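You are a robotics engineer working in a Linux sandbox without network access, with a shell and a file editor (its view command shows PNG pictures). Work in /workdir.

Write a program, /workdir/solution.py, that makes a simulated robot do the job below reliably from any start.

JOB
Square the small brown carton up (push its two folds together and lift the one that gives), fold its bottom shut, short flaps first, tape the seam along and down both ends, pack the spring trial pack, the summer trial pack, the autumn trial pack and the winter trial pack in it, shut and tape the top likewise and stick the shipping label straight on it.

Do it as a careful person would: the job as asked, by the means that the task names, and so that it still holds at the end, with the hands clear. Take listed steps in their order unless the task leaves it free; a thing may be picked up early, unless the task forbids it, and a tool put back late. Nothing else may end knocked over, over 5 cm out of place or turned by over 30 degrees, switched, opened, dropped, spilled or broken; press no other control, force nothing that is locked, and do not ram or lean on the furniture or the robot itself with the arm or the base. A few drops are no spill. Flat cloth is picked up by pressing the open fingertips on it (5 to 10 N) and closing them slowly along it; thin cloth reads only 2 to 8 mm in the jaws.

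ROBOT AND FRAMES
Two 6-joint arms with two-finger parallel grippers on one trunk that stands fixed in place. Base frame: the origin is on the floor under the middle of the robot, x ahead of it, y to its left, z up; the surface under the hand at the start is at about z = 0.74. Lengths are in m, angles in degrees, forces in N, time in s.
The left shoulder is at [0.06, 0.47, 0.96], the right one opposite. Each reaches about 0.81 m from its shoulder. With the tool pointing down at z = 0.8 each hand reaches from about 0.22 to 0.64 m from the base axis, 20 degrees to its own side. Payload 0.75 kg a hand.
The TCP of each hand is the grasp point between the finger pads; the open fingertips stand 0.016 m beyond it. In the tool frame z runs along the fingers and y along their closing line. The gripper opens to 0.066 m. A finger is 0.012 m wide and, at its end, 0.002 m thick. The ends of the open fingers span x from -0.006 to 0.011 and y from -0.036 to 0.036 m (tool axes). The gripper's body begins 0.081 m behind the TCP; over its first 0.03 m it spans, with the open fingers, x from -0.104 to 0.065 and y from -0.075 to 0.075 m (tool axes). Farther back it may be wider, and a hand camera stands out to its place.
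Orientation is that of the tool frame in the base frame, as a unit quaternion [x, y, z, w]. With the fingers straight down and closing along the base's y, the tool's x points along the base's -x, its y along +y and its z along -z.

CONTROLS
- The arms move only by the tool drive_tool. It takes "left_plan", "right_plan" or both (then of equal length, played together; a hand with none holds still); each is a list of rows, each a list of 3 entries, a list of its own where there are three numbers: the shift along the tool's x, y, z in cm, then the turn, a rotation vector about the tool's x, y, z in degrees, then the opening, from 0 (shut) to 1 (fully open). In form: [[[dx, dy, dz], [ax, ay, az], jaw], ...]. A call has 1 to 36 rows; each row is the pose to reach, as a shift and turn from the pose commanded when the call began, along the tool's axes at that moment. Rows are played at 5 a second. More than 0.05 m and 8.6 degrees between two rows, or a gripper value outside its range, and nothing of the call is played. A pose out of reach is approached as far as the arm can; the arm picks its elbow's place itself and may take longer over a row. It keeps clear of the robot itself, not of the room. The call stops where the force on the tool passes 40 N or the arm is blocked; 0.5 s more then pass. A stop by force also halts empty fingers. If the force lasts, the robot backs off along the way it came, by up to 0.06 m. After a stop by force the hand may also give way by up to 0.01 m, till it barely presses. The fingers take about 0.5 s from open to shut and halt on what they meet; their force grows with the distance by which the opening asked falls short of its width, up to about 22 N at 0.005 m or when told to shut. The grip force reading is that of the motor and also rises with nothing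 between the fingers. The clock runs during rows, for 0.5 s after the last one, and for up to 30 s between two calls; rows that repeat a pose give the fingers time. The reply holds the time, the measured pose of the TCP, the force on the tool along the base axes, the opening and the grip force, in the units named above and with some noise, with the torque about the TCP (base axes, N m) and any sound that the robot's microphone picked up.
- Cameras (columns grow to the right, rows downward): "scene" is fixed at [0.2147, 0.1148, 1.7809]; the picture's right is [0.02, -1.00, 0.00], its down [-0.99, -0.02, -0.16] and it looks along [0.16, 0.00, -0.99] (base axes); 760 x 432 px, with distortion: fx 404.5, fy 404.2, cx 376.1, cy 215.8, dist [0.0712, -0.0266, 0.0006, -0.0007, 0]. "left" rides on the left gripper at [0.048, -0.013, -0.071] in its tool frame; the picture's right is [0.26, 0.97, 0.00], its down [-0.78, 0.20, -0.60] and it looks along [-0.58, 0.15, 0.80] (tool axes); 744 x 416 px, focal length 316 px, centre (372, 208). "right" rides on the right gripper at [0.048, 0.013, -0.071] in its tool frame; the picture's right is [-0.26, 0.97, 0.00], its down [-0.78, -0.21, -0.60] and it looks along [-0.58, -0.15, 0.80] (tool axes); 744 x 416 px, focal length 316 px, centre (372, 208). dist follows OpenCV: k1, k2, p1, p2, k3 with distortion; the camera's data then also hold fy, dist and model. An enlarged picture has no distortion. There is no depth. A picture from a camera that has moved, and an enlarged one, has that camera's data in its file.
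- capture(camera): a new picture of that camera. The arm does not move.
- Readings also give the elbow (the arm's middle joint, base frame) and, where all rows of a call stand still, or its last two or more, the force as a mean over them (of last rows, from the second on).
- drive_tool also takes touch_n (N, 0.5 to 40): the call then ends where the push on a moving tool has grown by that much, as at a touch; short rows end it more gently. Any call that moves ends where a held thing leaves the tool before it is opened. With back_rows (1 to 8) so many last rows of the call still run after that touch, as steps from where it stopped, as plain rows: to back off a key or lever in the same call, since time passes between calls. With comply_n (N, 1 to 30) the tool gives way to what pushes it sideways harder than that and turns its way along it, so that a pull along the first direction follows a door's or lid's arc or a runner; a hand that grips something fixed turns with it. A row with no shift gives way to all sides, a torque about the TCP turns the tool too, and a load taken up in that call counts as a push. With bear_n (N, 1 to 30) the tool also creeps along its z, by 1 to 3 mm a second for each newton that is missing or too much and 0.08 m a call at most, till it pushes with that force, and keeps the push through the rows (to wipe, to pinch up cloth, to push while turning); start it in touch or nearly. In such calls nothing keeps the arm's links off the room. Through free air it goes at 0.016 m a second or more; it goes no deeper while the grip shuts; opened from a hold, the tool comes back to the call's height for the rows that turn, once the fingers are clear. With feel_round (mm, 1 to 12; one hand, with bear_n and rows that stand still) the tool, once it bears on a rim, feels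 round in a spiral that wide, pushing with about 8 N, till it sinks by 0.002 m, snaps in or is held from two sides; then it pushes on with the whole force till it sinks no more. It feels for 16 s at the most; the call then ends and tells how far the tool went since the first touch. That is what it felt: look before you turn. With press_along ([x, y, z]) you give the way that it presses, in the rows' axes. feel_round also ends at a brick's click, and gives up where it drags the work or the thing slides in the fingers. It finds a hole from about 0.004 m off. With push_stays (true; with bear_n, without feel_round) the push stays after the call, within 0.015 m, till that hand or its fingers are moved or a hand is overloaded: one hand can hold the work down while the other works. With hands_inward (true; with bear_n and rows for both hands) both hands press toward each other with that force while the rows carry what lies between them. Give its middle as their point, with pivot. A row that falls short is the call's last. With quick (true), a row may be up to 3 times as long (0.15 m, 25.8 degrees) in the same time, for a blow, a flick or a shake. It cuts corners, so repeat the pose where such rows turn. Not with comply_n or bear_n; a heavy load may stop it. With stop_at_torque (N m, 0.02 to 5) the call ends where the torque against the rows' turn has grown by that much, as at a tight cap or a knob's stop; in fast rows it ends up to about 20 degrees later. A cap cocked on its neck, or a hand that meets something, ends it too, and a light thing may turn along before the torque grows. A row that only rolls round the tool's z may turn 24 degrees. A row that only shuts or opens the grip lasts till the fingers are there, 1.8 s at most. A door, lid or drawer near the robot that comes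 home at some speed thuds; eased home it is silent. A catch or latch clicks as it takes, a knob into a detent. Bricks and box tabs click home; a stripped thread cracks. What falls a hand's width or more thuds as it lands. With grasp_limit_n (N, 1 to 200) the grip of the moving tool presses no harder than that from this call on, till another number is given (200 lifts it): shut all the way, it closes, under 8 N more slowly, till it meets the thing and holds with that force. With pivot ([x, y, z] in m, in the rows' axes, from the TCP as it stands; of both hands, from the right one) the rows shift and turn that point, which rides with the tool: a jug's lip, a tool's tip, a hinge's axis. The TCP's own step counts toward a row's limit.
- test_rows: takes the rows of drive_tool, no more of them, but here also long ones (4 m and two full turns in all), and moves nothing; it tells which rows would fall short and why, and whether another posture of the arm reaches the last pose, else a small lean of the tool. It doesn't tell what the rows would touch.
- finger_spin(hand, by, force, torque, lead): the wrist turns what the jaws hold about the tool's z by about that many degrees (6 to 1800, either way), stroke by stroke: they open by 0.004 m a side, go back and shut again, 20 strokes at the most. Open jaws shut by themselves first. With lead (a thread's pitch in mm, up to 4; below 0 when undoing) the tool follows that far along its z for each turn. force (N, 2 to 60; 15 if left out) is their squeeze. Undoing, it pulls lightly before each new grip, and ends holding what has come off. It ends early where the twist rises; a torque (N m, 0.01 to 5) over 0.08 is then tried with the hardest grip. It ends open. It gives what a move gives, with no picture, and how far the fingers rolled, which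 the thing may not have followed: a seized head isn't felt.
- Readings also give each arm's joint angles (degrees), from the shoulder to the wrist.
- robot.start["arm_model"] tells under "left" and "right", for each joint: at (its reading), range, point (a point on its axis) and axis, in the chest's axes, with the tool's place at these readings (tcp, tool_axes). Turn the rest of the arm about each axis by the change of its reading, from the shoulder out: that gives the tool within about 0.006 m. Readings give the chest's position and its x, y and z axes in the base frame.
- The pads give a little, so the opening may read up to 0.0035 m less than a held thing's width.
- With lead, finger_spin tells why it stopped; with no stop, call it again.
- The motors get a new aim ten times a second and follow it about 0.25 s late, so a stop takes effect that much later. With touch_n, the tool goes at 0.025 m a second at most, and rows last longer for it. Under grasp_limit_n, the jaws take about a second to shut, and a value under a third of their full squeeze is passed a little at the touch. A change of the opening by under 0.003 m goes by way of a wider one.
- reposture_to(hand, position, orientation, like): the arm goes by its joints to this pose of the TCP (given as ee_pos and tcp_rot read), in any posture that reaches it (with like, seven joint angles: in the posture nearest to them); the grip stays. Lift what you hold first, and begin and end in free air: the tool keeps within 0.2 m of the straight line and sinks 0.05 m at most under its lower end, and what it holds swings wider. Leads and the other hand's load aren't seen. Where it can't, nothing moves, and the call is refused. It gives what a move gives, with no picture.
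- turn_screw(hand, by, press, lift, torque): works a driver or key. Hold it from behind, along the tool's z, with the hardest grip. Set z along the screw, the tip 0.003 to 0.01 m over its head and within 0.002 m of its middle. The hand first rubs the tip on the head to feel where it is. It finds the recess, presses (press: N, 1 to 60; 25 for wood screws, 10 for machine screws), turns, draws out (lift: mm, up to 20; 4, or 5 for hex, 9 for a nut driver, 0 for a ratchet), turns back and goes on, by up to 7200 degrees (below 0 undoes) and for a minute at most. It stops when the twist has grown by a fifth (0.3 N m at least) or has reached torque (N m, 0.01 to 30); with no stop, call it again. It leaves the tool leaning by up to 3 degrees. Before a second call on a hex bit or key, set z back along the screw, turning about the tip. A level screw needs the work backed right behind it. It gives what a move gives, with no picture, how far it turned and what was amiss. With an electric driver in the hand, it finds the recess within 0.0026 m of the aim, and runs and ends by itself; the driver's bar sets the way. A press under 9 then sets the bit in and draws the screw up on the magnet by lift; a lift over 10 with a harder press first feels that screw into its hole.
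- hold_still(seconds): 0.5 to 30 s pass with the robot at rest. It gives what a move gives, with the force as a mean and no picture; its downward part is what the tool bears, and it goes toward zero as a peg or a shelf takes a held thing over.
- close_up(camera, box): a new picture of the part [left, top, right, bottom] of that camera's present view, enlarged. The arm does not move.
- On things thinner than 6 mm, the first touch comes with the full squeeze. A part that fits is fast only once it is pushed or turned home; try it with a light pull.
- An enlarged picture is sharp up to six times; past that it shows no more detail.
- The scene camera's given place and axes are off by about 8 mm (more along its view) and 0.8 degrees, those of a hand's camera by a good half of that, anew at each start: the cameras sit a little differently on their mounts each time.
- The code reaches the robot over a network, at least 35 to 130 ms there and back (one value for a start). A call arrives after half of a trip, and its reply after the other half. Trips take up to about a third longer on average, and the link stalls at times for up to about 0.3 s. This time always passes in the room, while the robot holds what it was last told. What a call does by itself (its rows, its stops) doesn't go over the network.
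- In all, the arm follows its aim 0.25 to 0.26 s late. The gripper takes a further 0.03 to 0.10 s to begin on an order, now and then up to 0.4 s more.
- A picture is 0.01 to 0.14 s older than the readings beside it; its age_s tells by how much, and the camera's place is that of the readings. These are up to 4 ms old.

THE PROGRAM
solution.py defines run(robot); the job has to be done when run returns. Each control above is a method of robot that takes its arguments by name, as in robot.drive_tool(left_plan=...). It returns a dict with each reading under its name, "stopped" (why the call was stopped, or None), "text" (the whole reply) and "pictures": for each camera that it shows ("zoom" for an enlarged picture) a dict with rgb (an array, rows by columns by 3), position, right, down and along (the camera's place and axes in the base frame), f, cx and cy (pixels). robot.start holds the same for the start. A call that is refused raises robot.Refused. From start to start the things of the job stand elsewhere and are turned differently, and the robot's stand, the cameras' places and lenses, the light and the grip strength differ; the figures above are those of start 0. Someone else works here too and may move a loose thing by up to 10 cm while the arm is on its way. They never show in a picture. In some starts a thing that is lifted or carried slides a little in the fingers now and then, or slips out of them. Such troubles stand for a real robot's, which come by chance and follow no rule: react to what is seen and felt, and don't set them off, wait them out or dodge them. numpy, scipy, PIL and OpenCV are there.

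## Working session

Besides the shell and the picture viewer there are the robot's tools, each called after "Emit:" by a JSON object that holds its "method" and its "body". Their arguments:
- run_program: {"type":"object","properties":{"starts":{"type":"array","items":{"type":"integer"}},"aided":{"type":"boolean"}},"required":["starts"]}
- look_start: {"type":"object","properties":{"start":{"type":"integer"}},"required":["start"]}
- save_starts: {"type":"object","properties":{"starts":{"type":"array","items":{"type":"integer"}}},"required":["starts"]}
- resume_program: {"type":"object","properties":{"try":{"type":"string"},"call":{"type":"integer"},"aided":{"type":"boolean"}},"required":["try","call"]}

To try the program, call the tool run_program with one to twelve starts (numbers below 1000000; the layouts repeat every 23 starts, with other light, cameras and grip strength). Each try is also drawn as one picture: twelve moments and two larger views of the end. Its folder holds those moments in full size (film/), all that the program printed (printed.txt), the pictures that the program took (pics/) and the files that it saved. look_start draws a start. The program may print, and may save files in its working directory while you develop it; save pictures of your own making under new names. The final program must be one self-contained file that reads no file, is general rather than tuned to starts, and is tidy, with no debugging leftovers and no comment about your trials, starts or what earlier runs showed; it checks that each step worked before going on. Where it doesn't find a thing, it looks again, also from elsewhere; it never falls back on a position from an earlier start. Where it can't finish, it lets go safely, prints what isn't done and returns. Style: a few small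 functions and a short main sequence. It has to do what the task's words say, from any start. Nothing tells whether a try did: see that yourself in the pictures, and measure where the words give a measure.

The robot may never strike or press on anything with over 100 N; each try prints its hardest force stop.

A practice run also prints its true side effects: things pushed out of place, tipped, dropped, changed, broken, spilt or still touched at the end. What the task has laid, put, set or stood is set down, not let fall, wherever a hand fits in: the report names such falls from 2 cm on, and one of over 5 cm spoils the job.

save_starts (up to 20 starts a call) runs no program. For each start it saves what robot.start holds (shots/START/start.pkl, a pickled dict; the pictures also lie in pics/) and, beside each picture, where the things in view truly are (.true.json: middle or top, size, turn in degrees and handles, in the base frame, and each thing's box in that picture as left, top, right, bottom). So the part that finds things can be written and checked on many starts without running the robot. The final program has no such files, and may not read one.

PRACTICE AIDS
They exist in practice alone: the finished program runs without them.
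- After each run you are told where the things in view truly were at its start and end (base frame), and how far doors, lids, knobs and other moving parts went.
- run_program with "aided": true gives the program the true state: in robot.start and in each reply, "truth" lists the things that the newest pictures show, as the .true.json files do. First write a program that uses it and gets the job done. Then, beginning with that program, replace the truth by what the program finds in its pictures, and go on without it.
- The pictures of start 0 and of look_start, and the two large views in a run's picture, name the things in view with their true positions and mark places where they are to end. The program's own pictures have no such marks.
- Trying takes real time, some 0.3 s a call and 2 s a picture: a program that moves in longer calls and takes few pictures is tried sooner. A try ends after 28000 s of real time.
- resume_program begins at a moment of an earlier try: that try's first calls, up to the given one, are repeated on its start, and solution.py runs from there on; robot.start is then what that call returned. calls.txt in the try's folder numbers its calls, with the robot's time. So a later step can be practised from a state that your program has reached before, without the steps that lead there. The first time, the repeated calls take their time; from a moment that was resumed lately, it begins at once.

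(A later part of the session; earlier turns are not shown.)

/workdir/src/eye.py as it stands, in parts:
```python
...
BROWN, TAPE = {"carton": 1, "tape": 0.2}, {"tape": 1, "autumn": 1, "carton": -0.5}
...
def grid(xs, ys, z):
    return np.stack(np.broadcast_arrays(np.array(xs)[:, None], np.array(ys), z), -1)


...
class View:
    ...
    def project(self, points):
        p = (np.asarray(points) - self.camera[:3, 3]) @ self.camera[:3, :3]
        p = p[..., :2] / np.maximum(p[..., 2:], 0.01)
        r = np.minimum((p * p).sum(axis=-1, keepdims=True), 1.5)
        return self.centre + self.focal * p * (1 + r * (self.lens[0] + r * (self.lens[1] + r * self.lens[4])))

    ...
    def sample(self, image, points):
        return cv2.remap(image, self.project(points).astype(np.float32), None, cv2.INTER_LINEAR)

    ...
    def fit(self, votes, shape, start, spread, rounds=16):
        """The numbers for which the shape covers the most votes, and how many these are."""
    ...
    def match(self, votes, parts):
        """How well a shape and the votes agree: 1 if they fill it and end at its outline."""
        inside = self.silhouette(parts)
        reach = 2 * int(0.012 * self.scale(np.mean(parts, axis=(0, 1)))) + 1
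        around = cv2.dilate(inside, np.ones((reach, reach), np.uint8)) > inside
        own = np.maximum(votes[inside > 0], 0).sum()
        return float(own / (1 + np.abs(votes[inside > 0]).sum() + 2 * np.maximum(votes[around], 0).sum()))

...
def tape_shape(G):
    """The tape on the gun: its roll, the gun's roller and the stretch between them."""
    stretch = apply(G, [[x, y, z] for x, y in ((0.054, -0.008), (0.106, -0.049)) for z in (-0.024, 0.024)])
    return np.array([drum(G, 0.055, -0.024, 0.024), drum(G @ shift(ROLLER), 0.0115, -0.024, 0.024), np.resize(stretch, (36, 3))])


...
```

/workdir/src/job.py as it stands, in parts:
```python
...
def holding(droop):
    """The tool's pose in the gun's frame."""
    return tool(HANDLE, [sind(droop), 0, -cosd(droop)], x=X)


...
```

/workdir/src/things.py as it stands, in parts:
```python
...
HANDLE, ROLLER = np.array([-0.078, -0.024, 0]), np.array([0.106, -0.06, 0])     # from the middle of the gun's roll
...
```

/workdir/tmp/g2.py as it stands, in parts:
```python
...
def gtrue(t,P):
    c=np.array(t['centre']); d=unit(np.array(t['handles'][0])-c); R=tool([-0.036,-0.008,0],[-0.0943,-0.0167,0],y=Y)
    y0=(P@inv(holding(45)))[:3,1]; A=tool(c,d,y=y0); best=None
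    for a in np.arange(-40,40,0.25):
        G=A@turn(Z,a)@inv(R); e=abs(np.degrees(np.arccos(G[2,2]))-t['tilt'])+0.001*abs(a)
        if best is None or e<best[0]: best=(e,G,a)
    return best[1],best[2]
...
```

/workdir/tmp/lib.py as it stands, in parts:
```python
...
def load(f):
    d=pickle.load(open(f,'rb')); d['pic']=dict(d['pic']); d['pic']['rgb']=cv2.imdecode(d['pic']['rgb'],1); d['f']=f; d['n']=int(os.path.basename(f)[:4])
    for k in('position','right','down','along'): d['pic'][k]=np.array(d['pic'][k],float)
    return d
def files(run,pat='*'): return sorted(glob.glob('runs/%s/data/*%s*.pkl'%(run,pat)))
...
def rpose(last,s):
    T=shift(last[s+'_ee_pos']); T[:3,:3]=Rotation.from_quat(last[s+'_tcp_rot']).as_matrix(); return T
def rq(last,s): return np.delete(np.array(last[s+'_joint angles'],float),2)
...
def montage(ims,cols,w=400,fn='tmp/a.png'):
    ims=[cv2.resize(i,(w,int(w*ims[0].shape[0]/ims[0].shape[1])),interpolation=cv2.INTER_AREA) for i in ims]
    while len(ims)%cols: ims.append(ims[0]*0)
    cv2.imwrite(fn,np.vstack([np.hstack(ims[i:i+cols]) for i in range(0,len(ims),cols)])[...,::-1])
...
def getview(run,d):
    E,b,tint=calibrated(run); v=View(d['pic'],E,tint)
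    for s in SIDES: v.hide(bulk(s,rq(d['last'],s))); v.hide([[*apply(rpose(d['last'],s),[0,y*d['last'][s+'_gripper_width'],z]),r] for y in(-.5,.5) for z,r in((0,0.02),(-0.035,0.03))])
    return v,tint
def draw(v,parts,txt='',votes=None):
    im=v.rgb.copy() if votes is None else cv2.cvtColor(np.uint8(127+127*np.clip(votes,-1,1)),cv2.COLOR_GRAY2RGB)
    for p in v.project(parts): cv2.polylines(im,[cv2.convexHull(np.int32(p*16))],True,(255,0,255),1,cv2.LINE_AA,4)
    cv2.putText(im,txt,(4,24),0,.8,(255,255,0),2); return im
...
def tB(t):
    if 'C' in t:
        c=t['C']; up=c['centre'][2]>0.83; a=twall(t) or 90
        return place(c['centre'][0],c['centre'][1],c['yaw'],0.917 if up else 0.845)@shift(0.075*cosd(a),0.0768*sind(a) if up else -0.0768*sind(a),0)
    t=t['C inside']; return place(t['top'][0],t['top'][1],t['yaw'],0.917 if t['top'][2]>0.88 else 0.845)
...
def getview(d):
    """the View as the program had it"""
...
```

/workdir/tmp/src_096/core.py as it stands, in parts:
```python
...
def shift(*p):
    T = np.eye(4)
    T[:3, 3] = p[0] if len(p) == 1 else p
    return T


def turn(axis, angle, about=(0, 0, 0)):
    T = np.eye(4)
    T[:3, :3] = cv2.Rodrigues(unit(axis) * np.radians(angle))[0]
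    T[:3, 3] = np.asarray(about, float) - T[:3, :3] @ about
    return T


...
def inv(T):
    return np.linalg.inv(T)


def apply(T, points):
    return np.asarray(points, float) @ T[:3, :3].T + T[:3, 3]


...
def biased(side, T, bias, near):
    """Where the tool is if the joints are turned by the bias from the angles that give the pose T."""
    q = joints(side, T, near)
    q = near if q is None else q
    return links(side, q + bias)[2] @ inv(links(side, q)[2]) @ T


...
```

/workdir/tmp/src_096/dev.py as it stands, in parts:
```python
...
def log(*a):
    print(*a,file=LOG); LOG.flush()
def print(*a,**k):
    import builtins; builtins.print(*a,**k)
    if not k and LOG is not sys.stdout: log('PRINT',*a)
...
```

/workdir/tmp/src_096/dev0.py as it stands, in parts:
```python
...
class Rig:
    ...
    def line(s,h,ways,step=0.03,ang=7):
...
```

```bash
cd /workdir && for d in runs/097_*; do echo $d $(ls $d/data | grep over_seam | tr '\n' ' '); done; cat src/dev.py
```

```text
runs/097_start231 0262_over_seam_left.pkl 0263_over_seam_zoom.pkl 0294_over_seam_left.pkl 0295_over_seam_zoom.pkl
runs/097_start233 0272_over_seam_left.pkl 0273_over_seam_zoom.pkl 0304_over_seam_left.pkl 0305_over_seam_zoom.pkl 0433_over_seam_left.pkl 0434_over_seam_zoom.pkl 0467_over_seam_left.pkl 0468_over_seam_zoom.pkl
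runs/097_start234 0270_over_seam_left.pkl 0271_over_seam_zoom.pkl 0304_over_seam_left.pkl 0305_over_seam_zoom.pkl
runs/097_start236 0295_over_seam_left.pkl 0296_over_seam_zoom.pkl 0329_over_seam_left.pkl 0330_over_seam_zoom.pkl
runs/097_start238 0253_over_seam_left.pkl 0254_over_seam_zoom.pkl 0285_over_seam_left.pkl 0286_over_seam_zoom.pkl
runs/097_start239 0316_over_seam_left.pkl 0317_over_seam_zoom.pkl 0350_over_seam_left.pkl 0351_over_seam_zoom.pkl 0423_over_seam_left.pkl 0424_over_seam_zoom.pkl 0457_over_seam_left.pkl 0458_over_seam_zoom.pkl
runs/097_start242 0275_over_seam_left.pkl 0276_over_seam_zoom.pkl 0307_over_seam_left.pkl 0308_over_seam_zoom.pkl
runs/097_start244 0298_over_seam_left.pkl 0299_over_seam_zoom.pkl 0330_over_seam_left.pkl 0331_over_seam_zoom.pkl
runs/097_start246 0264_over_seam_left.pkl 0265_over_seam_zoom.pkl 0296_over_seam_left.pkl 0297_over_seam_zoom.pkl 0434_over_seam_left.pkl 0435_over_seam_zoom.pkl 0466_over_seam_left.pkl 0467_over_seam_zoom.pkl
runs/097_start252


# ================= development only
import pickle, time, os, sys, json, copy, glob
np.set_printoptions(precision=4, suppress=True, linewidth=200)
LOG=open('log.txt','a') if os.path.basename(os.path.dirname(os.getcwd()))=='runs' else sys.stdout
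def log(*a):
    print(*a,file=LOG); LOG.flush()
def print(*a,**k):
    import builtins; builtins.print(*a,**k)
    if not k and LOG is not sys.stdout: log('PRINT',*a)
class Spy:
    def __init__(s,robot):
        s.g=None; s.eye=None; s.r=robot; s.start=robot.start; s.Refused=robot.Refused; s.n=0; s.truth={}; s.now={}; s.note(robot.start)
    def note(s,r):
        if 'truth' in r:
            s.now={t['name'].replace('small brown carton','C').strip():t for t in r['truth']}
            s.truth.update(s.now)
    def __getattr__(s,name):
        f=getattr(s.r,name)
        def call(**kw):
            if s.g is not None and s.n: snap(s.g,str(s.n))
            r=f(**kw); s.n+=1; s.note(r)
            lines=[l for l in r['text'].split('\n') if not l.strip().startswith(('clock','left_','right_','chest','left j','right j','stops so far')) and l.strip() and 'times; it has' not in l and not (l.startswith('heard: rip') and 'snap' not in l)]
            if (r.get('stopped') and 'as much as was asked' not in r['stopped']) or (not r.get('stopped') and lines and name not in('capture','close_up')): log('  #%d %s:'%(s.n,name),str(r.get('stopped') or '')[:90],'|',' / '.join(l[:200] for l in lines if l not in str(r.get('stopped')) and str(r.get('stopped')) not in l))
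            if name in('capture','close_up') and s.eye is not None:
                pic=dict(r['pictures']['zoom' if name=='close_up' else kw['camera']]); pic['rgb']=cv2.imencode('.png',pic['rgb'],[cv2.IMWRITE_PNG_COMPRESSION,1])[1]
                fr=sys._getframe(1); tags=[]
                while fr and len(tags)<1:
                    if fr.f_code.co_name not in('look','view','hand_view','find','area','search','from_above','<lambda>'): tags.append(fr.f_code.co_name)
                    fr=fr.f_back
                os.makedirs('data',exist_ok=True)
                pickle.dump(dict(tag=tags[0],camera=kw['camera'],pic=pic,now=s.now,truth=dict(s.truth),last={a:b for a,b in s.g.last.items() if a not in('pictures','truth')},bias=s.g.bias,eye=eye_state(s.eye)),open('data/%04d_%s_%s.pkl'%(s.n,tags[0],kw['camera'] if name=='capture' or kw['camera']!='scene' else 'zoom'),'wb'))
            return r
        return call
Rig.warn=lambda s,side,worst,B,q: worst<0 and log('  LIMIT',side,round(worst,1),B[:3,3],q.round(0))
def eye_state(e):
    d={k:v for k,v in e.__dict__.items() if k!='rig'}
    if 'whole' in d: d['whole']={k:v for k,v in d['whole'].__dict__.items() if k not in('rgb','light','chroma','hidden')}
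    return d
def show(g,h,tag=''):
    P=g.pose(h); A=g.aim[h]
    log(tag,h[0],'#%d t%.0f'%(g.robot.n,g.last['clock']),'p',P[:3,3],'e',((P-A)[:3,3]*1000).round(0),rotvec(P@inv(A)).round(1),'F',g.force(h),'M',g.last[h+'_moment'],'w',g.width(h),'q',g.angles(h).round(0))
def snap(g,name):
    os.makedirs('ck',exist_ok=True)
    d={k:v for k,v in g.__dict__.items() if k!='robot'}
    d['last']={k:v for k,v in d['last'].items() if k!='pictures'}; d['aim']=g.aim
    pickle.dump((d,eye_state(g.robot.eye) if g.robot.eye else None,g.robot.n,g.robot.truth),open('ck/%s.pkl'%name,'wb'))
def begin(robot,run=None,name=None):
    spy=Spy(robot)
    if run is None:
        g=Rig(spy); eye=Seen(g); g.k=0; g.task=''
    else:
        d,e,n,truth=pickle.load(open(sorted(glob.glob('/workdir/runs/%s*/ck/%s.pkl'%(run,name)),key=len)[0],'rb')); d.pop('aim'); g=Rig.__new__(Rig); g.__dict__.update(d); g.robot=spy; spy.n=n; spy.truth={**truth,**spy.truth}
        eye=Seen.__new__(Seen); eye.__dict__.update(e); eye.rig=g; w=View.__new__(View); w.__dict__.update(e['whole']); eye.whole=w
        log('resumed at',n,'clock',g.last['clock'],robot.start.get('clock'))
    spy.g=g; spy.eye=eye; return g,eye
def CF(g):
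    t=g.robot.truth
    if 'C' in g.robot.now or 'C inside' not in g.robot.now:
        c=t['C']; return shift(c['centre'][0],c['centre'][1],0.74)@turn(Z,c['yaw'])
    c=t['C inside']; return shift(c['top'][0],c['top'][1],0.74)@turn(Z,c['yaw'])@shift(0,0.045,0)
def twall(g):
    t=g.robot.now
    for k in('C left wall','C right wall'):
        if k in t: return t[k]['now']
    if 'C back wall' in t: return 180-t['C back wall']['now']
    return g.robot.truth['C left wall']['now']
def BF(g):
    t=g.robot.now
    if 'C' in t:
        c=t['C']; up=c['centre'][2]>0.83; a=twall(g)
        return place(c['centre'][0],c['centre'][1],c['yaw'],0.917 if up else 0.845)@shift(0.075*cosd(a),0.0768*sind(a) if up else -0.0768*sind(a),0)
    t=t.get('C inside') or g.robot.truth['C inside']
    return place(t['top'][0],t['top'][1],t['yaw'],0.917 if t['top'][2]>0.88 else 0.845)
def tflaps(g):
    up=BF(g)[2,3]>0.88; w='bottom' if up else 'top'
    return [round(g.robot.truth.get('C %s %s flap'%(n,w),{}).get('now',0)) for n in ('front' if up else 'back','back' if up else 'front','left','right')]
def TP(g,name):
    t=g.robot.truth[name]; return place(t['centre'][0],t['centre'][1],t['yaw'])
def GF(g):
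    t=g.robot.truth['red tape gun']; return place(t['centre'][0],t['centre'][1],t['yaw'],0.769)@shift(0.036,0.008,0)
def gun_true(g):
    t=g.robot.truth['red tape gun']; c=np.array(t['centre']); d=np.array(t['handles'][0])-c
    y=(g.pose('right')@inv(holding(45)))[:3,1]
    A=tool(c,d,y=y); R=tool([-0.036,-0.008,0],[-0.0943,-0.0167,0],y=Y)
    return A@inv(R)
def dump(g,*keys):
    for k,v in sorted(g.robot.now.items()):
        if k.startswith(keys or 'C'): log('   ',k,{a:b for a,b in v.items() if a not in('name','box','moves','shut_open','handles','size')})
def variant(options):
    import fcntl
    with open('/workdir/tmp/counter','a+') as f:
        fcntl.flock(f,fcntl.LOCK_EX); f.seek(0); n=len(f.read()); f.write('x')
    v=options[n%len(options)]; log('VARIANT',v,time.strftime('%H:%M:%S')); return v
class Dry:
    """kinematic stand-in for the robot"""
    Refused=Exception; n=0
    def __init__(s,aim=None,q=None):
        s.aim=aim or {h:finger([0.27,-0.43*mirror(h),1.02],0,10) for h in SIDES}; s.q=q or {h:joints(h,s.aim[h],np.array([0,0,90,0,60,0.])) for h in SIDES}
        s.w={h:0.066 for h in SIDES}; s.t=0; s.verbose=False; s.start=s.reply()
    def reply(s):
        r={'clock':s.t,'text':'','stopped':None,'pictures':{}}
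        for h in SIDES:
            r.update({h+'_ee_pos':s.aim[h][:3,3].tolist(),h+'_tcp_rot':Rotation.from_matrix(s.aim[h][:3,:3]).as_quat().tolist(),h+'_joint angles':np.insert(s.q[h],2,0).tolist(),h+'_gripper_width':s.w[h],h+'_ft_force':[0,0,0],h+'_moment':[0,0,0]})
        return r
    def drive_tool(s,**kw):
        out=''
        for h in SIDES:
            rows=kw.get(h+'_plan')
            if not rows: continue
            n=len(rows)
            A=s.aim[h]; worst=99; fast=0; low=99
            for d,a,j in rows:
                T=A@twist([*(np.array(d)/100),*a]); q=joints(h,T,s.q[h]); worst=min(worst,margin(q))
                if q is not None: fast=max(fast,np.abs(q-s.q[h]).max()); s.q[h]=q; low=min(low,q[2])
            s.aim[h]=T; s.w[h]=j*JAW
            out+=' %s m%.0f f%.0f e%.0f %s'%(h[0],worst,fast,low,s.q[h].round(0).astype(int))
        s.t+=n/5+0.5; print('  dry t%.0f'%s.t,out); return s.reply()
    def reposture_to(s,hand,position,orientation,like):
        T=shift(position); T[:3,:3]=Rotation.from_quat(orientation).as_matrix(); s.aim[hand]=T; s.q[hand]=joints(hand,T,np.delete(like,2)); print('  repose',hand,s.q[hand].round(0)); return s.reply()
    def capture(s,**k): return s.reply()
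    close_up=hold_still=capture
def dry(): return Rig(Dry())
```

```bash
cd /workdir && cat > tmp/o1.py <<'E'
__name__='x'
exec(open('/workdir/tmp/g2.py').read())
ims=[]
for f in sorted(glob.glob('runs/097_*/data/*over_seam_left.pkl'))[int(sys.argv[1]):int(sys.argv[2])]:
    d=load(f); v=getview(d); la=d['last']
    P=biased('right',rpose(la,'right'),d['bias']['right'],rq(la,'right')); G,a=gtrue(d['truth']['red tape gun'],P); B=tB(d['now'])
    im=draw(v,tape_shape(G),f.split('/')[1][9:]+' %d'%d['n'])
    p=v.project(apply(B,[[0.11,0,0.002],[-0.03,0,0.002]])).astype(int); cv2.line(im,tuple(p[0]),tuple(p[1]),(0,255,0),1)
    ims.append(im)
montage(ims,2,744)
E
python3 tmp/o1.py 10 16
```

```text
(no output)
```

View /workdir/tmp/a.png

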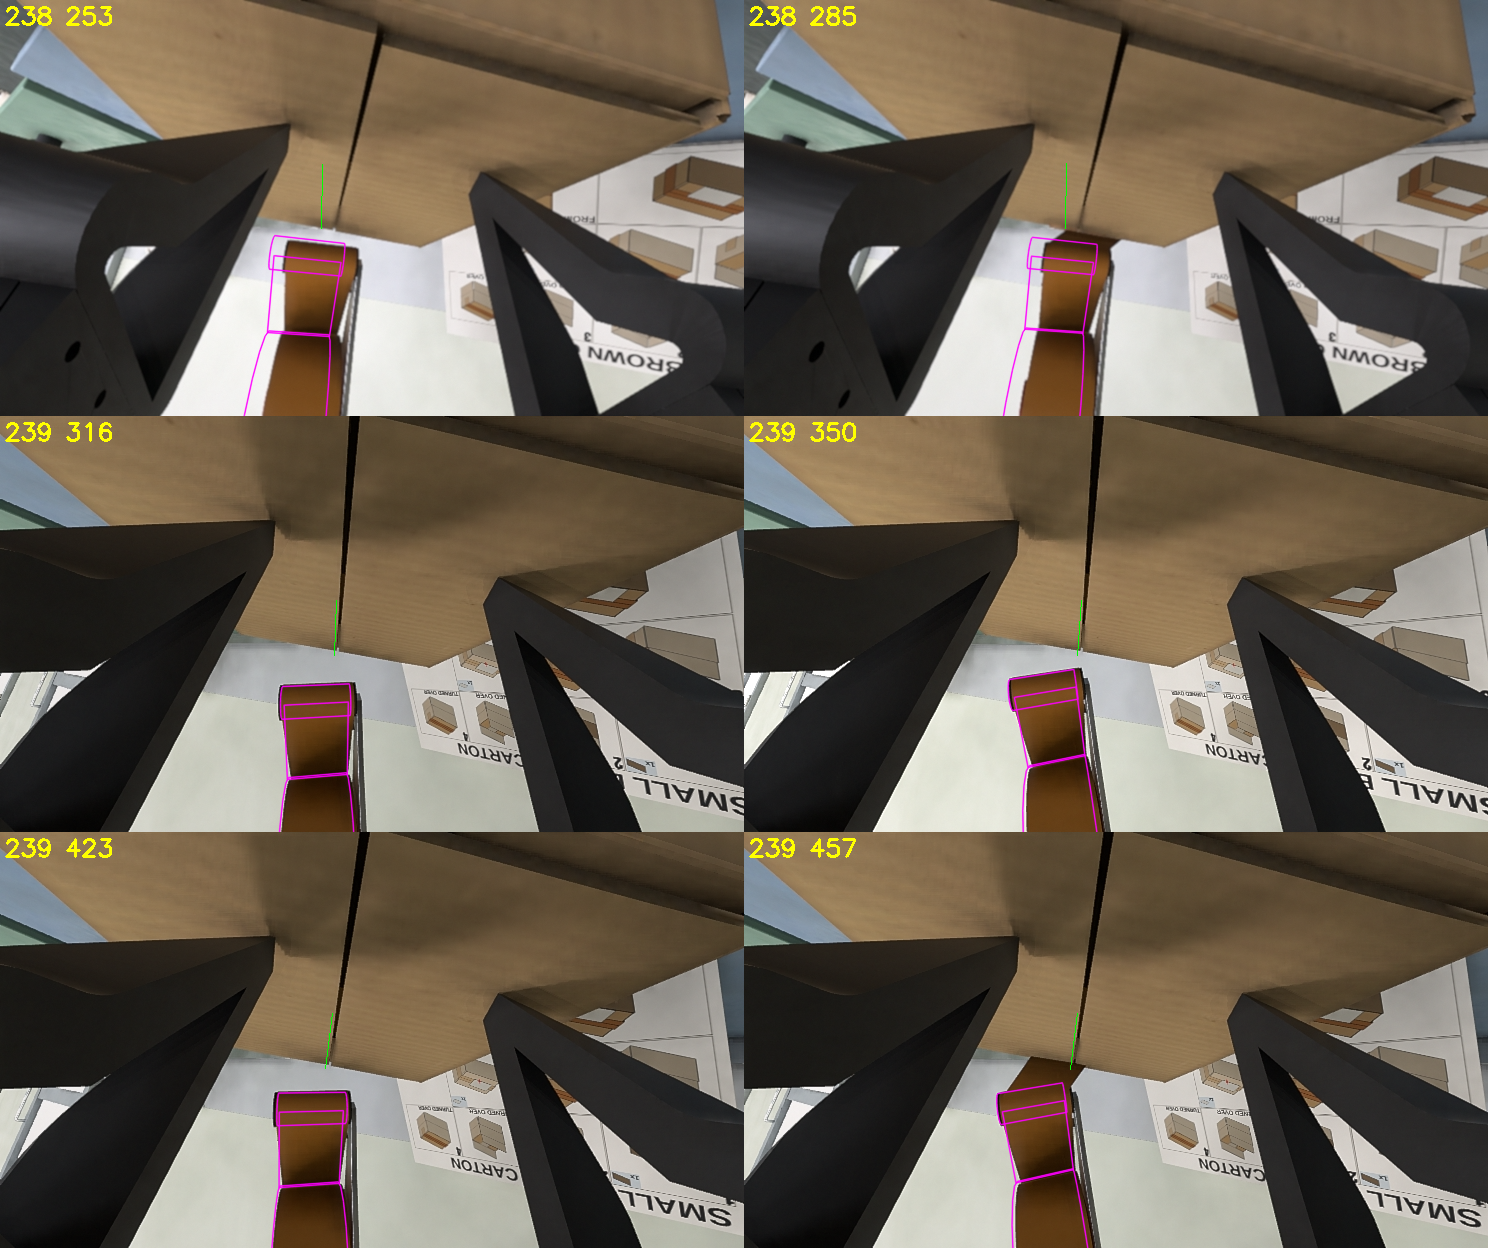

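```bash
cd /workdir && cat > tmp/o2.py <<'E'
__name__='x'
exec(open('/workdir/tmp/g2.py').read())
ims=[]
for f in sorted(glob.glob('runs/%s_*/data/*_seam_left.pkl'%sys.argv[1])):
    d=load(f); v=getview(d); la=d['last']
    P=biased('right',rpose(la,'right'),d['bias']['right'],rq(la,'right')); Gt,a=gtrue(d['truth']['red tape gun'],P); Bt=tB(d['now']); B=d['eye']['standing']
    G=P@inv(holding(45))@shift(0.004,0,0)
    def frame(swing,aside,out): return G@turn(Y,swing,HANDLE/2+ROLLER/2)@shift(out,0,aside)
    votes=v.votes(**{**TAPE,'carton':0.0},white=-0.7)
    x,_=v.fit(votes,lambda *x:tape_shape(frame(*x)),[4,-0.006,0],[8,0.016,0.008]); H=frame(*x); m=v.match(votes,tape_shape(H))
    us,vs=np.arange(-0.02,0.095,0.002),np.arange(-0.035,0.035,0.0005)
    top=v.sample(np.log(v.light+6),apply(B,grid(us,vs,0.002)))
    dark=cv2.morphologyEx(top,cv2.MORPH_BLACKHAT,np.ones((1,15),np.uint8))
    best=max((dark[np.arange(len(us)),np.linspace(i,j,len(us)).round().astype(int)].mean(),i,j) for i in range(len(vs)) for j in range(max(0,i-40),min(len(vs),i+40)))
    seam=vs[best[2]]
    Hb,Gb=inv(B)@H,inv(Bt)@Gt; r,rt=apply(Hb,ROLLER),apply(Gb,ROLLER)
    print(f.split('/')[1][9:],d['n'],'m%.2f dark %.2f seam %5.1f %5.1f'%(m,best[0],1000*vs[best[1]],1000*seam),'lat %5.1f true %5.1f  err %5.1f'%(1000*(r[1]-seam),1000*rt[1],1000*(r[1]-seam-rt[1])),'tilt %5.1f true %5.1f err %5.1f'%(np.degrees(Hb[2,2]),np.degrees(Gb[2,2]),np.degrees(Hb[2,2]-Gb[2,2])),'z %5.1f'%(1000*(r[2]-rt[2])),x.round(3))
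    im=draw(v,tape_shape(H),f.split('/')[1][9:]+' %d'%d['n'],votes if len(sys.argv)>2 else None)
    p=v.project(apply(B,[[us[-1],seam,0.002],[us[0],vs[best[1]],0.002]])).astype(int); cv2.line(im,tuple(p[0]),tuple(p[1]),(0,255,0),1)
    ims.append(im[:,150:600])
montage(ims,6,300)
E
python3 tmp/o2.py 097
```

```text
231 262 m0.95 dark 0.36 seam   2.5   6.5 lat  -5.2 true  -4.2  err  -1.0 tilt   3.8 true   5.0 err  -1.1 z  -2.9 [-0.384 -0.     0.008]
231 294 m0.92 dark 0.41 seam   2.5   5.5 lat   7.7 true   9.2  err  -1.5 tilt   1.7 true   3.0 err  -1.4 z  -9.0 [ 2.148 -0.001  0.018]
233 272 m0.98 dark 0.61 seam -11.0  -8.0 lat   1.2 true   1.6  err  -0.5 tilt   4.4 true   4.0 err   0.3 z  -5.9 [-2.182  0.009  0.012]
233 304 m0.98 dark 0.66 seam -11.5  -8.5 lat  15.0 true  14.3  err   0.7 tilt   1.7 true   2.0 err  -0.3 z   1.3 [0.424 0.007 0.013]
233 433 m0.98 dark 0.06 seam -27.0 -29.5 lat  22.3 true  -0.5  err  22.7 tilt   3.9 true   4.0 err  -0.1 z   3.1 [-0.164  0.007  0.003]
233 467 m0.81 dark 0.05 seam -27.0 -30.0 lat  34.8 true   8.8  err  26.0 tilt   1.6 true   3.0 err  -1.4 z -45.1 [2.527 0.004 0.055]
234 270 m0.99 dark 0.88 seam   1.0   0.5 lat   1.1 true   2.5  err  -1.4 tilt   2.4 true   1.0 err   1.4 z   3.1 [-2.434  0.001  0.003]
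234 304 m0.99 dark 0.90 seam  -2.0  -3.0 lat  15.1 true  14.3  err   0.8 tilt  -0.6 true  -1.0 err   0.4 z   2.6 [ 0.495 -0.     0.009]
236 295 m0.92 dark 0.74 seam  -8.5  -4.5 lat   1.7 true   3.3  err  -1.6 tilt   3.2 true   2.0 err   1.3 z   8.0 [ 6.491 -0.01  -0.005]
236 329 m0.89 dark 0.73 seam  -9.0  -4.5 lat   6.5 true   5.6  err   0.9 tilt   2.9 true   3.0 err  -0.1 z  -1.4 [ 7.788 -0.01   0.007]
238 253 m0.99 dark 0.46 seam   2.0   3.5 lat  -3.5 true  -4.5  err   1.0 tilt   4.3 true   4.0 err   0.3 z   2.7 [-4.45   0.003 -0.006]
238 285 m0.97 dark 0.45 seam   1.5   2.5 lat   3.7 true   2.6  err   1.0 tilt   3.9 true   4.0 err  -0.1 z -14.5 [-4.229  0.004  0.015]
239 316 m0.93 dark 0.62 seam  -6.5  -6.5 lat  -6.4 true  -6.0  err  -0.3 tilt  12.5 true  11.9 err   0.6 z  -0.6 [-1.106 -0.004 -0.003]
239 350 m0.95 dark 0.57 seam -10.0 -11.0 lat -18.8 true -19.7  err   0.8 tilt  19.5 true  18.7 err   0.8 z  -0.5 [-7.599  0.005  0.   ]
239 423 m0.93 dark 0.58 seam  -5.0  -3.5 lat  -5.9 true  -3.4  err  -2.4 tilt  11.8 true  10.9 err   0.9 z  -0.1 [ 1.933 -0.009 -0.003]
239 457 m0.83 dark 0.73 seam  -8.5  -8.5 lat -25.9 true -23.1  err  -2.7 tilt  19.8 true  19.6 err   0.1 z -16.4 [-5.17   0.002  0.017]
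242 275 m0.88 dark 0.49 seam   0.0   3.0 lat  -2.2 true  -3.3  err   1.1 tilt   3.0 true   3.0 err  -0.0 z   0.8 [ 7.989 -0.016 -0.003]
242 307 m0.86 dark 0.53 seam   0.0   2.0 lat  -2.0 true   1.6  err  -3.5 tilt   4.7 true   4.0 err   0.8 z -14.2 [ 6.593 -0.011  0.016]
244 298 m0.93 dark 0.92 seam   0.0   0.0 lat  -1.6 true  -1.8  err   0.2 tilt   3.8 true   3.0 err   0.8 z   3.7 [-1.499 -0.    -0.008]
244 330 m0.90 dark 0.98 seam  -3.0  -4.5 lat  -1.4 true   0.8  err  -2.2 tilt   7.4 true   5.0 err   2.4 z  -7.8 [-4.779  0.003  0.009]
246 264 m0.93 dark 0.46 seam  -9.5  -5.5 lat  -9.7 true -11.9  err   2.2 tilt   9.5 true   9.0 err   0.5 z  -0.9 [-1.613  0.007 -0.002]
246 296 m0.87 dark 0.50 seam -10.0  -6.5 lat  -8.7 true  -9.7  err   1.0 tilt   9.9 true  10.9 err  -1.0 z -21.3 [-1.442  0.01   0.022]
246 434 m0.92 dark 0.07 seam  -8.0  -3.5 lat  -3.0 true  -1.6  err  -1.5 tilt   5.3 true   5.0 err   0.3 z  -1.5 [ 9.897 -0.012  0.004]
246 466 m0.91 dark 0.06 seam  -7.5 -10.0 lat  10.2 true   5.5  err   4.8 tilt   5.6 true   5.0 err   0.7 z -11.4 [10.102 -0.014  0.016]
```

View /workdir/tmp/a.png

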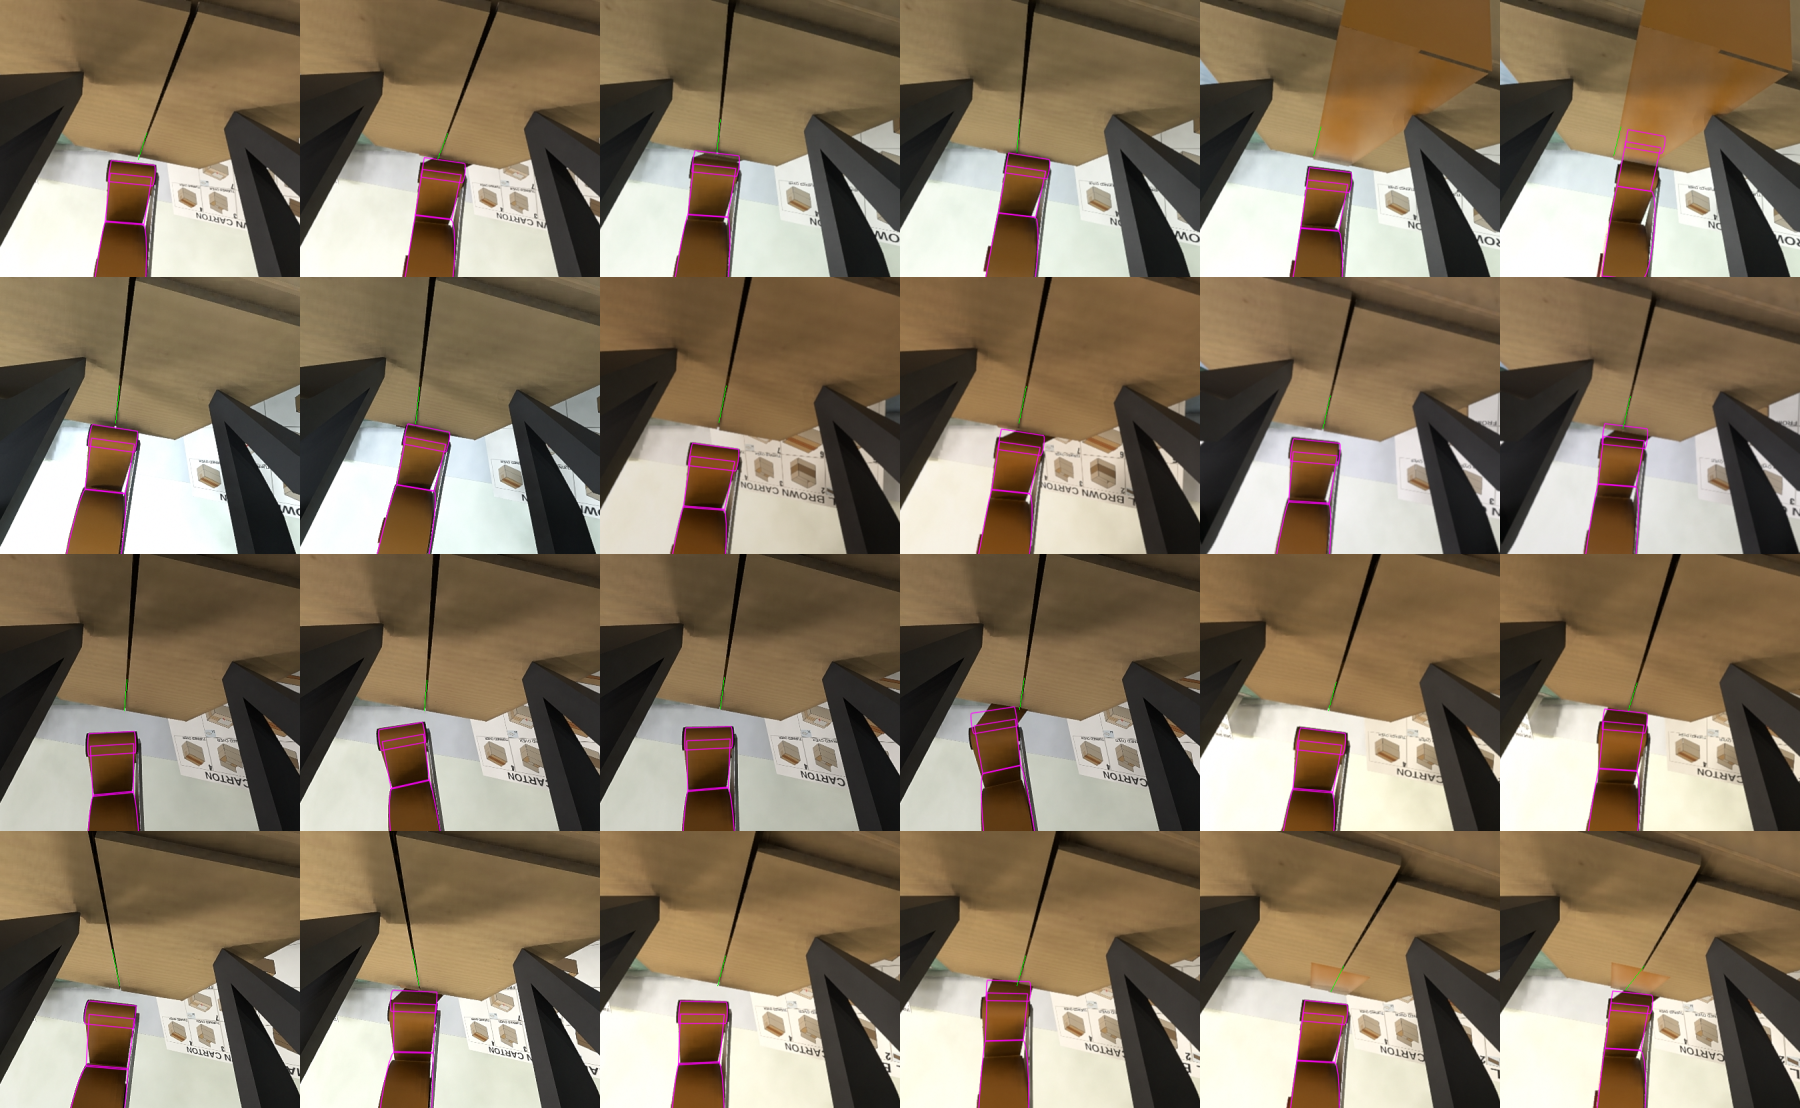

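```bash
cd /workdir && ls runs/097_start233 runs/097_start252; grep -l "tape gun has slipped" runs/*/log.txt; for f in $(grep -l "tape gun has slipped" runs/*/log.txt); do echo "== $f"; grep -n -B3 -A6 "tape gun has slipped" $f | grep -v "want\|read \[" | cut -c1-150 | head -14; done
```

```text
runs/097_start233:
calls.txt
ck
data
film
film.png
log.txt
pics
printed.txt
solution.py

runs/097_start252:
calls.txt
ck
data
film
film.png
log.txt
pics
printed.txt
solution.py
runs/078_start11/log.txt
runs/089_start10/log.txt
runs/094_start1/log.txt
runs/095_start237/log.txt
runs/095_start241/log.txt
runs/096_start233/log.txt
runs/097_start233/log.txt
runs/097_start244/log.txt
== runs/078_start11/log.txt
60-  box #187 folded [ 0.389 -0.099  0.917] -45 {'l': 85, 'r': 85, 'n': 33, 'f': 35} wall 90 tilt 90
61-  box #191 shut [ 0.415 -0.077  0.917] -52 {'l': 87, 'r': 85, 'n': 35, 'f': 36} wall 90 tilt 90
62-  #192 drive_tool: stopped in row 6 (left hand): the held thing left the tool; the commanded pose is now the  | 
63:PRINT tape seam: the tape gun has slipped out of the fingers
64-  #193 drive_tool:  | heard: thud
65:GAVE UP taping the bottom the tape gun has slipped out of the fingers
== runs/089_start10/log.txt
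101-  stays 0.97 [ 0.0049  0.0013 -0.4002]
102-    grasp [-0.0081 -0.0019 -0.002 ] 0.0217
103-  #303 drive_tool: stopped in row 8 (right hand): the held thing left the tool; the commanded pose is now the | 
104:PRINT tape seam: the tape gun has slipped out of the fingers
105-  box #310 folded 0.348 -0.102 -52 f[53 54] true [52, 52, 88, 88] w89 t90 err (-0 3 -0.9) m0.98 1.1s
106-  box #312 folded 0.349 -0.101 -52 f[43 57] true [52, 52, 88, 88] w89 t90 err (0 4 -0.9) m0.99 0.9s
107-  box #319 folded 0.374 -0.112 -42 f[55 54] true [52, 52, 88, 88] w89 t90 err (-0 5 0.2) m0.97 1.0s
108-  box #321 folded 0.375 -0.113 -42 f[43 54] true [52, 52, 88, 88] w89 t90 err (0 4 0.5) m0.97 1.1s
109-    pressed #325 0.376 -0.117 -42 [90, 90, 90, 90] [-2  6 16] [ 0 -3 17] 
110-  box #330 shut 0.373 -0.114 -42 f[88 88] true [89, 90, 90, 90] w88 t90 err (2 5 -1.2) m0.97 0.6s
--
112-  stays 0.96 [ 0.0031 -0.0041 -0.8712]
113-    grasp [-0.0012 -0.0034 -0.0009] 0.0221
114-  #346 drive_tool: stopped in row 11 (right hand): the held thing left the tool; the commanded pose is now th | heard: thud
== runs/094_start1/log.txt
66-  stays 0.96 [ 0.0023 -0.0017 -0.4169]
67-    grasp [-0.0103 -0.0032 -0.0035] 0.0218
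68-  #227 drive_tool: stopped in row 8 (right hand): the held thing left the tool; the commanded pose is now the | 
69:CRASH Slipped('the tape gun has slipped out of the fingers') play:332 < <genexpr>:293 < move:293 < go:296 < take_gun:1462 < x3:1835 < <lambda>:1852
== runs/095_start237/log.txt
251-  stays 0.85 [0.0038 0.0053 0.4676]
252-    grasp [-0.0092 -0.0008  0.0007] 0.0217
253-  #765 drive_tool: stopped in row 8 (right hand): the held thing left the tool; the commanded pose is now the | 
254:PRINT tape seam: the tape gun has slipped out of the fingers
255:GAVE UP taping the top the tape gun has slipped out of the fingers
== runs/095_start241/log.txt
235-  stays 0.96 [ 0.0054  0.0005 -0.359 ]
236-    grasp [-0.0094 -0.0035  0.0007] 0.0216
237-  #731 drive_tool: stopped in row 17 (right hand): the held thing left the tool; the commanded pose is now th | heard: thud
238:PRINT tape seam: the tape gun has slipped out of the fingers
239:GAVE UP taping the top the tape gun has slipped out of the fingers
== runs/096_start233/log.txt
162-  stays 0.93 [ 0.0121  0.0104 -0.0868]
163-    grasp [-0.0057 -0.0015  0.001 ] 0.0218
164-  #436 drive_tool: stopped in row 2 (right hand): the held thing left the tool; the commanded pose is now the | 
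165:PRINT tape seam: the tape gun has slipped out of the fingers
166-  box #443 folded 0.378 -0.145 -41 f[71 26] true [90, 90, 90, 90] w89 t90 err (1 2 0.5) m0.94 0.8s
167-  box #445 folded 0.378 -0.145 -41 f[63 35] true [90, 90, 90, 90] w89 t90 err (1 2 -0.4) m0.93 0.8s
168-    pressed #448 0.379 -0.149 -41 [90, 90, 90, 90] [-5  4 20] [ 3 -1 16] 
169-  box #453 shut 0.379 -0.145 -42 f[87 93] true [90, 90, 90, 90] w89 t90 err (1 4 -0.6) m0.97 0.9s
170-   astride -2 8
171-  gun #457 0.475 -0.472 32 err (-5 -5 1.5) m0.98 2.6s
== runs/097_start233/log.txt
154-  #394 drive_tool: stopped in row 2 (right hand): the held thing left the tool; the commanded pose is now the | 
155:PRINT tape seam: the tape gun has slipped out of the fingers
156-  box #401 folded 0.374 -0.142 -39 f[63 28] true [90, 90, 90, 90] w89 t90 err (-0 3 1.8) m0.94 0.6s
157-  box #403 folded 0.375 -0.141 -41 f[67 37] true [90, 90, 90, 90] w89 t90 err (1 4 -0.1) m0.94 0.6s
158-    pressed #406 0.376 -0.146 -41 [90, 90, 90, 90] [-6  5 19] [ 1 -2 16] 
159-  box #411 shut 0.375 -0.143 -40 f[87 89] true [90, 90, 90, 90] w89 t90 err (-1 4 0.8) m0.97 0.5s
160-   astride -15 8
161-  gun #415 0.501 -0.492 47 err (-5 -3 2.1) m0.97 1.5s
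== runs/097_start244/log.txt
92-  stays 0.89 [ 0.0048 -0.0004 -0.152 ]
93-    grasp [ 0.0045  0.0081 -0.0008] 0.0219
94-  #261 drive_tool: stopped in row 6 (right hand): the held thing left the tool; the commanded pose is now the | 
95:PRINT tape seam: the tape gun has slipped out of the fingers
96-  box #268 folded 0.402 -0.121 -44 f[54 53] true [52, 52, 87, 87] w90 t90 err (2 6 1.3) m0.95 0.5s
97-  box #270 folded 0.402 -0.121 -45 f[58 63] true [52, 52, 87, 87] w90 t90 err (2 6 -0.1) m0.94 0.5s
98-    pressed #274 0.389 -0.132 -40 [90, 90, 90, 90] [-6  4 18] [ 3  2 16] 
99-  box #279 shut 0.386 -0.128 -38 f[86 90] true [90, 90, 90, 90] w89 t90 err (-0 6 0.9) m0.96 0.5s
100-   astride 21 7
101-  gun #281 0.553 -0.488 -25 err (9 9 1.5) m0.95 1.0s
```

```bash
cd /workdir && cat > tmp/s1.py <<'E'
__name__='x'
exec(open('/workdir/tmp/lib.py').read())
for run,n in (('089_start10',303),('089_start10',346),('094_start1',227),('095_start237',765),('095_start241',731),('096_start233',436),('097_start233',394),('097_start244',261)):
    L=open('runs/%s/calls.txt'%run).read().split('\n')
    ck=lambda k:pickle.load(open('runs/%s/ck/%d.pkl'%(run,k),'rb'))
    k=n
    while ck(k-1)[0]['load']: k-=1
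    a,b=ck(k-1),ck(n) if os.path.exists('runs/%s/ck/%d.pkl'%(run,n)) else ck(n-1)
    G0=a[3]['red tape gun']; 
    later=[load(f) for f in files(run) if int(os.path.basename(f)[:4])>n][:8]
    G1=[d['now']['red tape gun'] for d in later if 'red tape gun' in d['now']]
    print(run,n,'grasp call',k,'dt %.1f'%(b[0]['last']['clock']-a[0]['last']['clock']),'hand',b[0]['last']['right_ee_pos'],'before',G0['centre'],G0['yaw'],'after',[(g['centre'],g['yaw'],g['tilt']) for g in G1[:1]])
E
python3 tmp/s1.py; for r in 096_start233 097_start233; do grep -n -E "^ *(38[5-9]|39[0-5]|42[89]|43[0-7])\b" runs/$r/calls.txt | cut -c1-100 | head -20; done
```

```text
089_start10 303 grasp call 301 dt 4.3 hand [0.4032, -0.4664, 0.9288] before [0.434, -0.422, 0.769] 21.0 after []
089_start10 346 grasp call 343 dt 7.0 hand [0.4796, -0.4622, 1.0392] before [0.425, -0.47, 0.769] 32.0 after []
094_start1 227 grasp call 225 dt 1.9 hand [0.5546, -0.5299, 0.8019] before [0.598, -0.488, 0.769] 24.0 after []
095_start237 765 grasp call 763 dt 4.1 hand [0.3784, -0.5016, 0.9355] before [0.425, -0.474, 0.769] 12.0 after []
095_start241 731 grasp call 728 dt 8.2 hand [0.5051, -0.4281, 1.0291] before [0.43, -0.499, 0.769] 20.0 after []
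096_start233 436 grasp call 434 dt 2.9 hand [0.4205, -0.5149, 0.8258] before [0.457, -0.478, 0.769] 30.0 after [([0.453, -0.493, 0.769], 31.0, 0)]
097_start233 394 grasp call 263 dt 110.7 hand [0.4188, -0.5153, 0.9539] before [0.456, -0.48, 0.769] 29.0 after [([0.486, -0.521, 0.769], 45.0, 0)]
097_start244 261 grasp call 260 dt 2.5 hand [0.4734, -0.4779, 0.8163] before [0.515, -0.487, 0.769] -26.0 after [([0.509, -0.489, 0.769], -26.0, 0)]
385:385 569.1 s drive_tool
386:386 569.1 s close_up
387:387 571.4 s drive_tool
388:388 571.6 s close_up
389:389 574.3 s drive_tool
390:390 578.4 s drive_tool
391:391 579.3 s drive_tool
392:392 579.4 s close_up
393:393 581.7 s drive_tool
394:394 581.7 s close_up
395:395 584.0 s drive_tool
428:428 638.6 s capture
429:429 639.9 s drive_tool
430:430 640.7 s drive_tool
431:431 642.0 s drive_tool
432:432 642.8 s drive_tool
433:433 644.0 s drive_tool
434:434 644.1 s close_up
435:435 646.0 s drive_tool
436:436 646.9 s drive_tool
385:385 547.9 s drive_tool
386:386 552.0 s drive_tool
387:387 553.0 s drive_tool
388:388 553.2 s close_up
389:389 555.4 s drive_tool
390:390 555.5 s close_up
391:391 557.8 s drive_tool
392:392 557.8 s close_up
393:393 564.0 s drive_tool
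394:394 564.9 s drive_tool
395:395 565.9 s drive_tool
428:428 617.7 s close_up
429:429 620.4 s drive_tool
430:430 620.5 s close_up
431:431 621.3 s drive_tool
432:432 621.4 s close_up
433:433 621.5 s capture
434:434 621.6 s close_up
435:435 623.9 s drive_tool
436:436 623.9 s close_up
```

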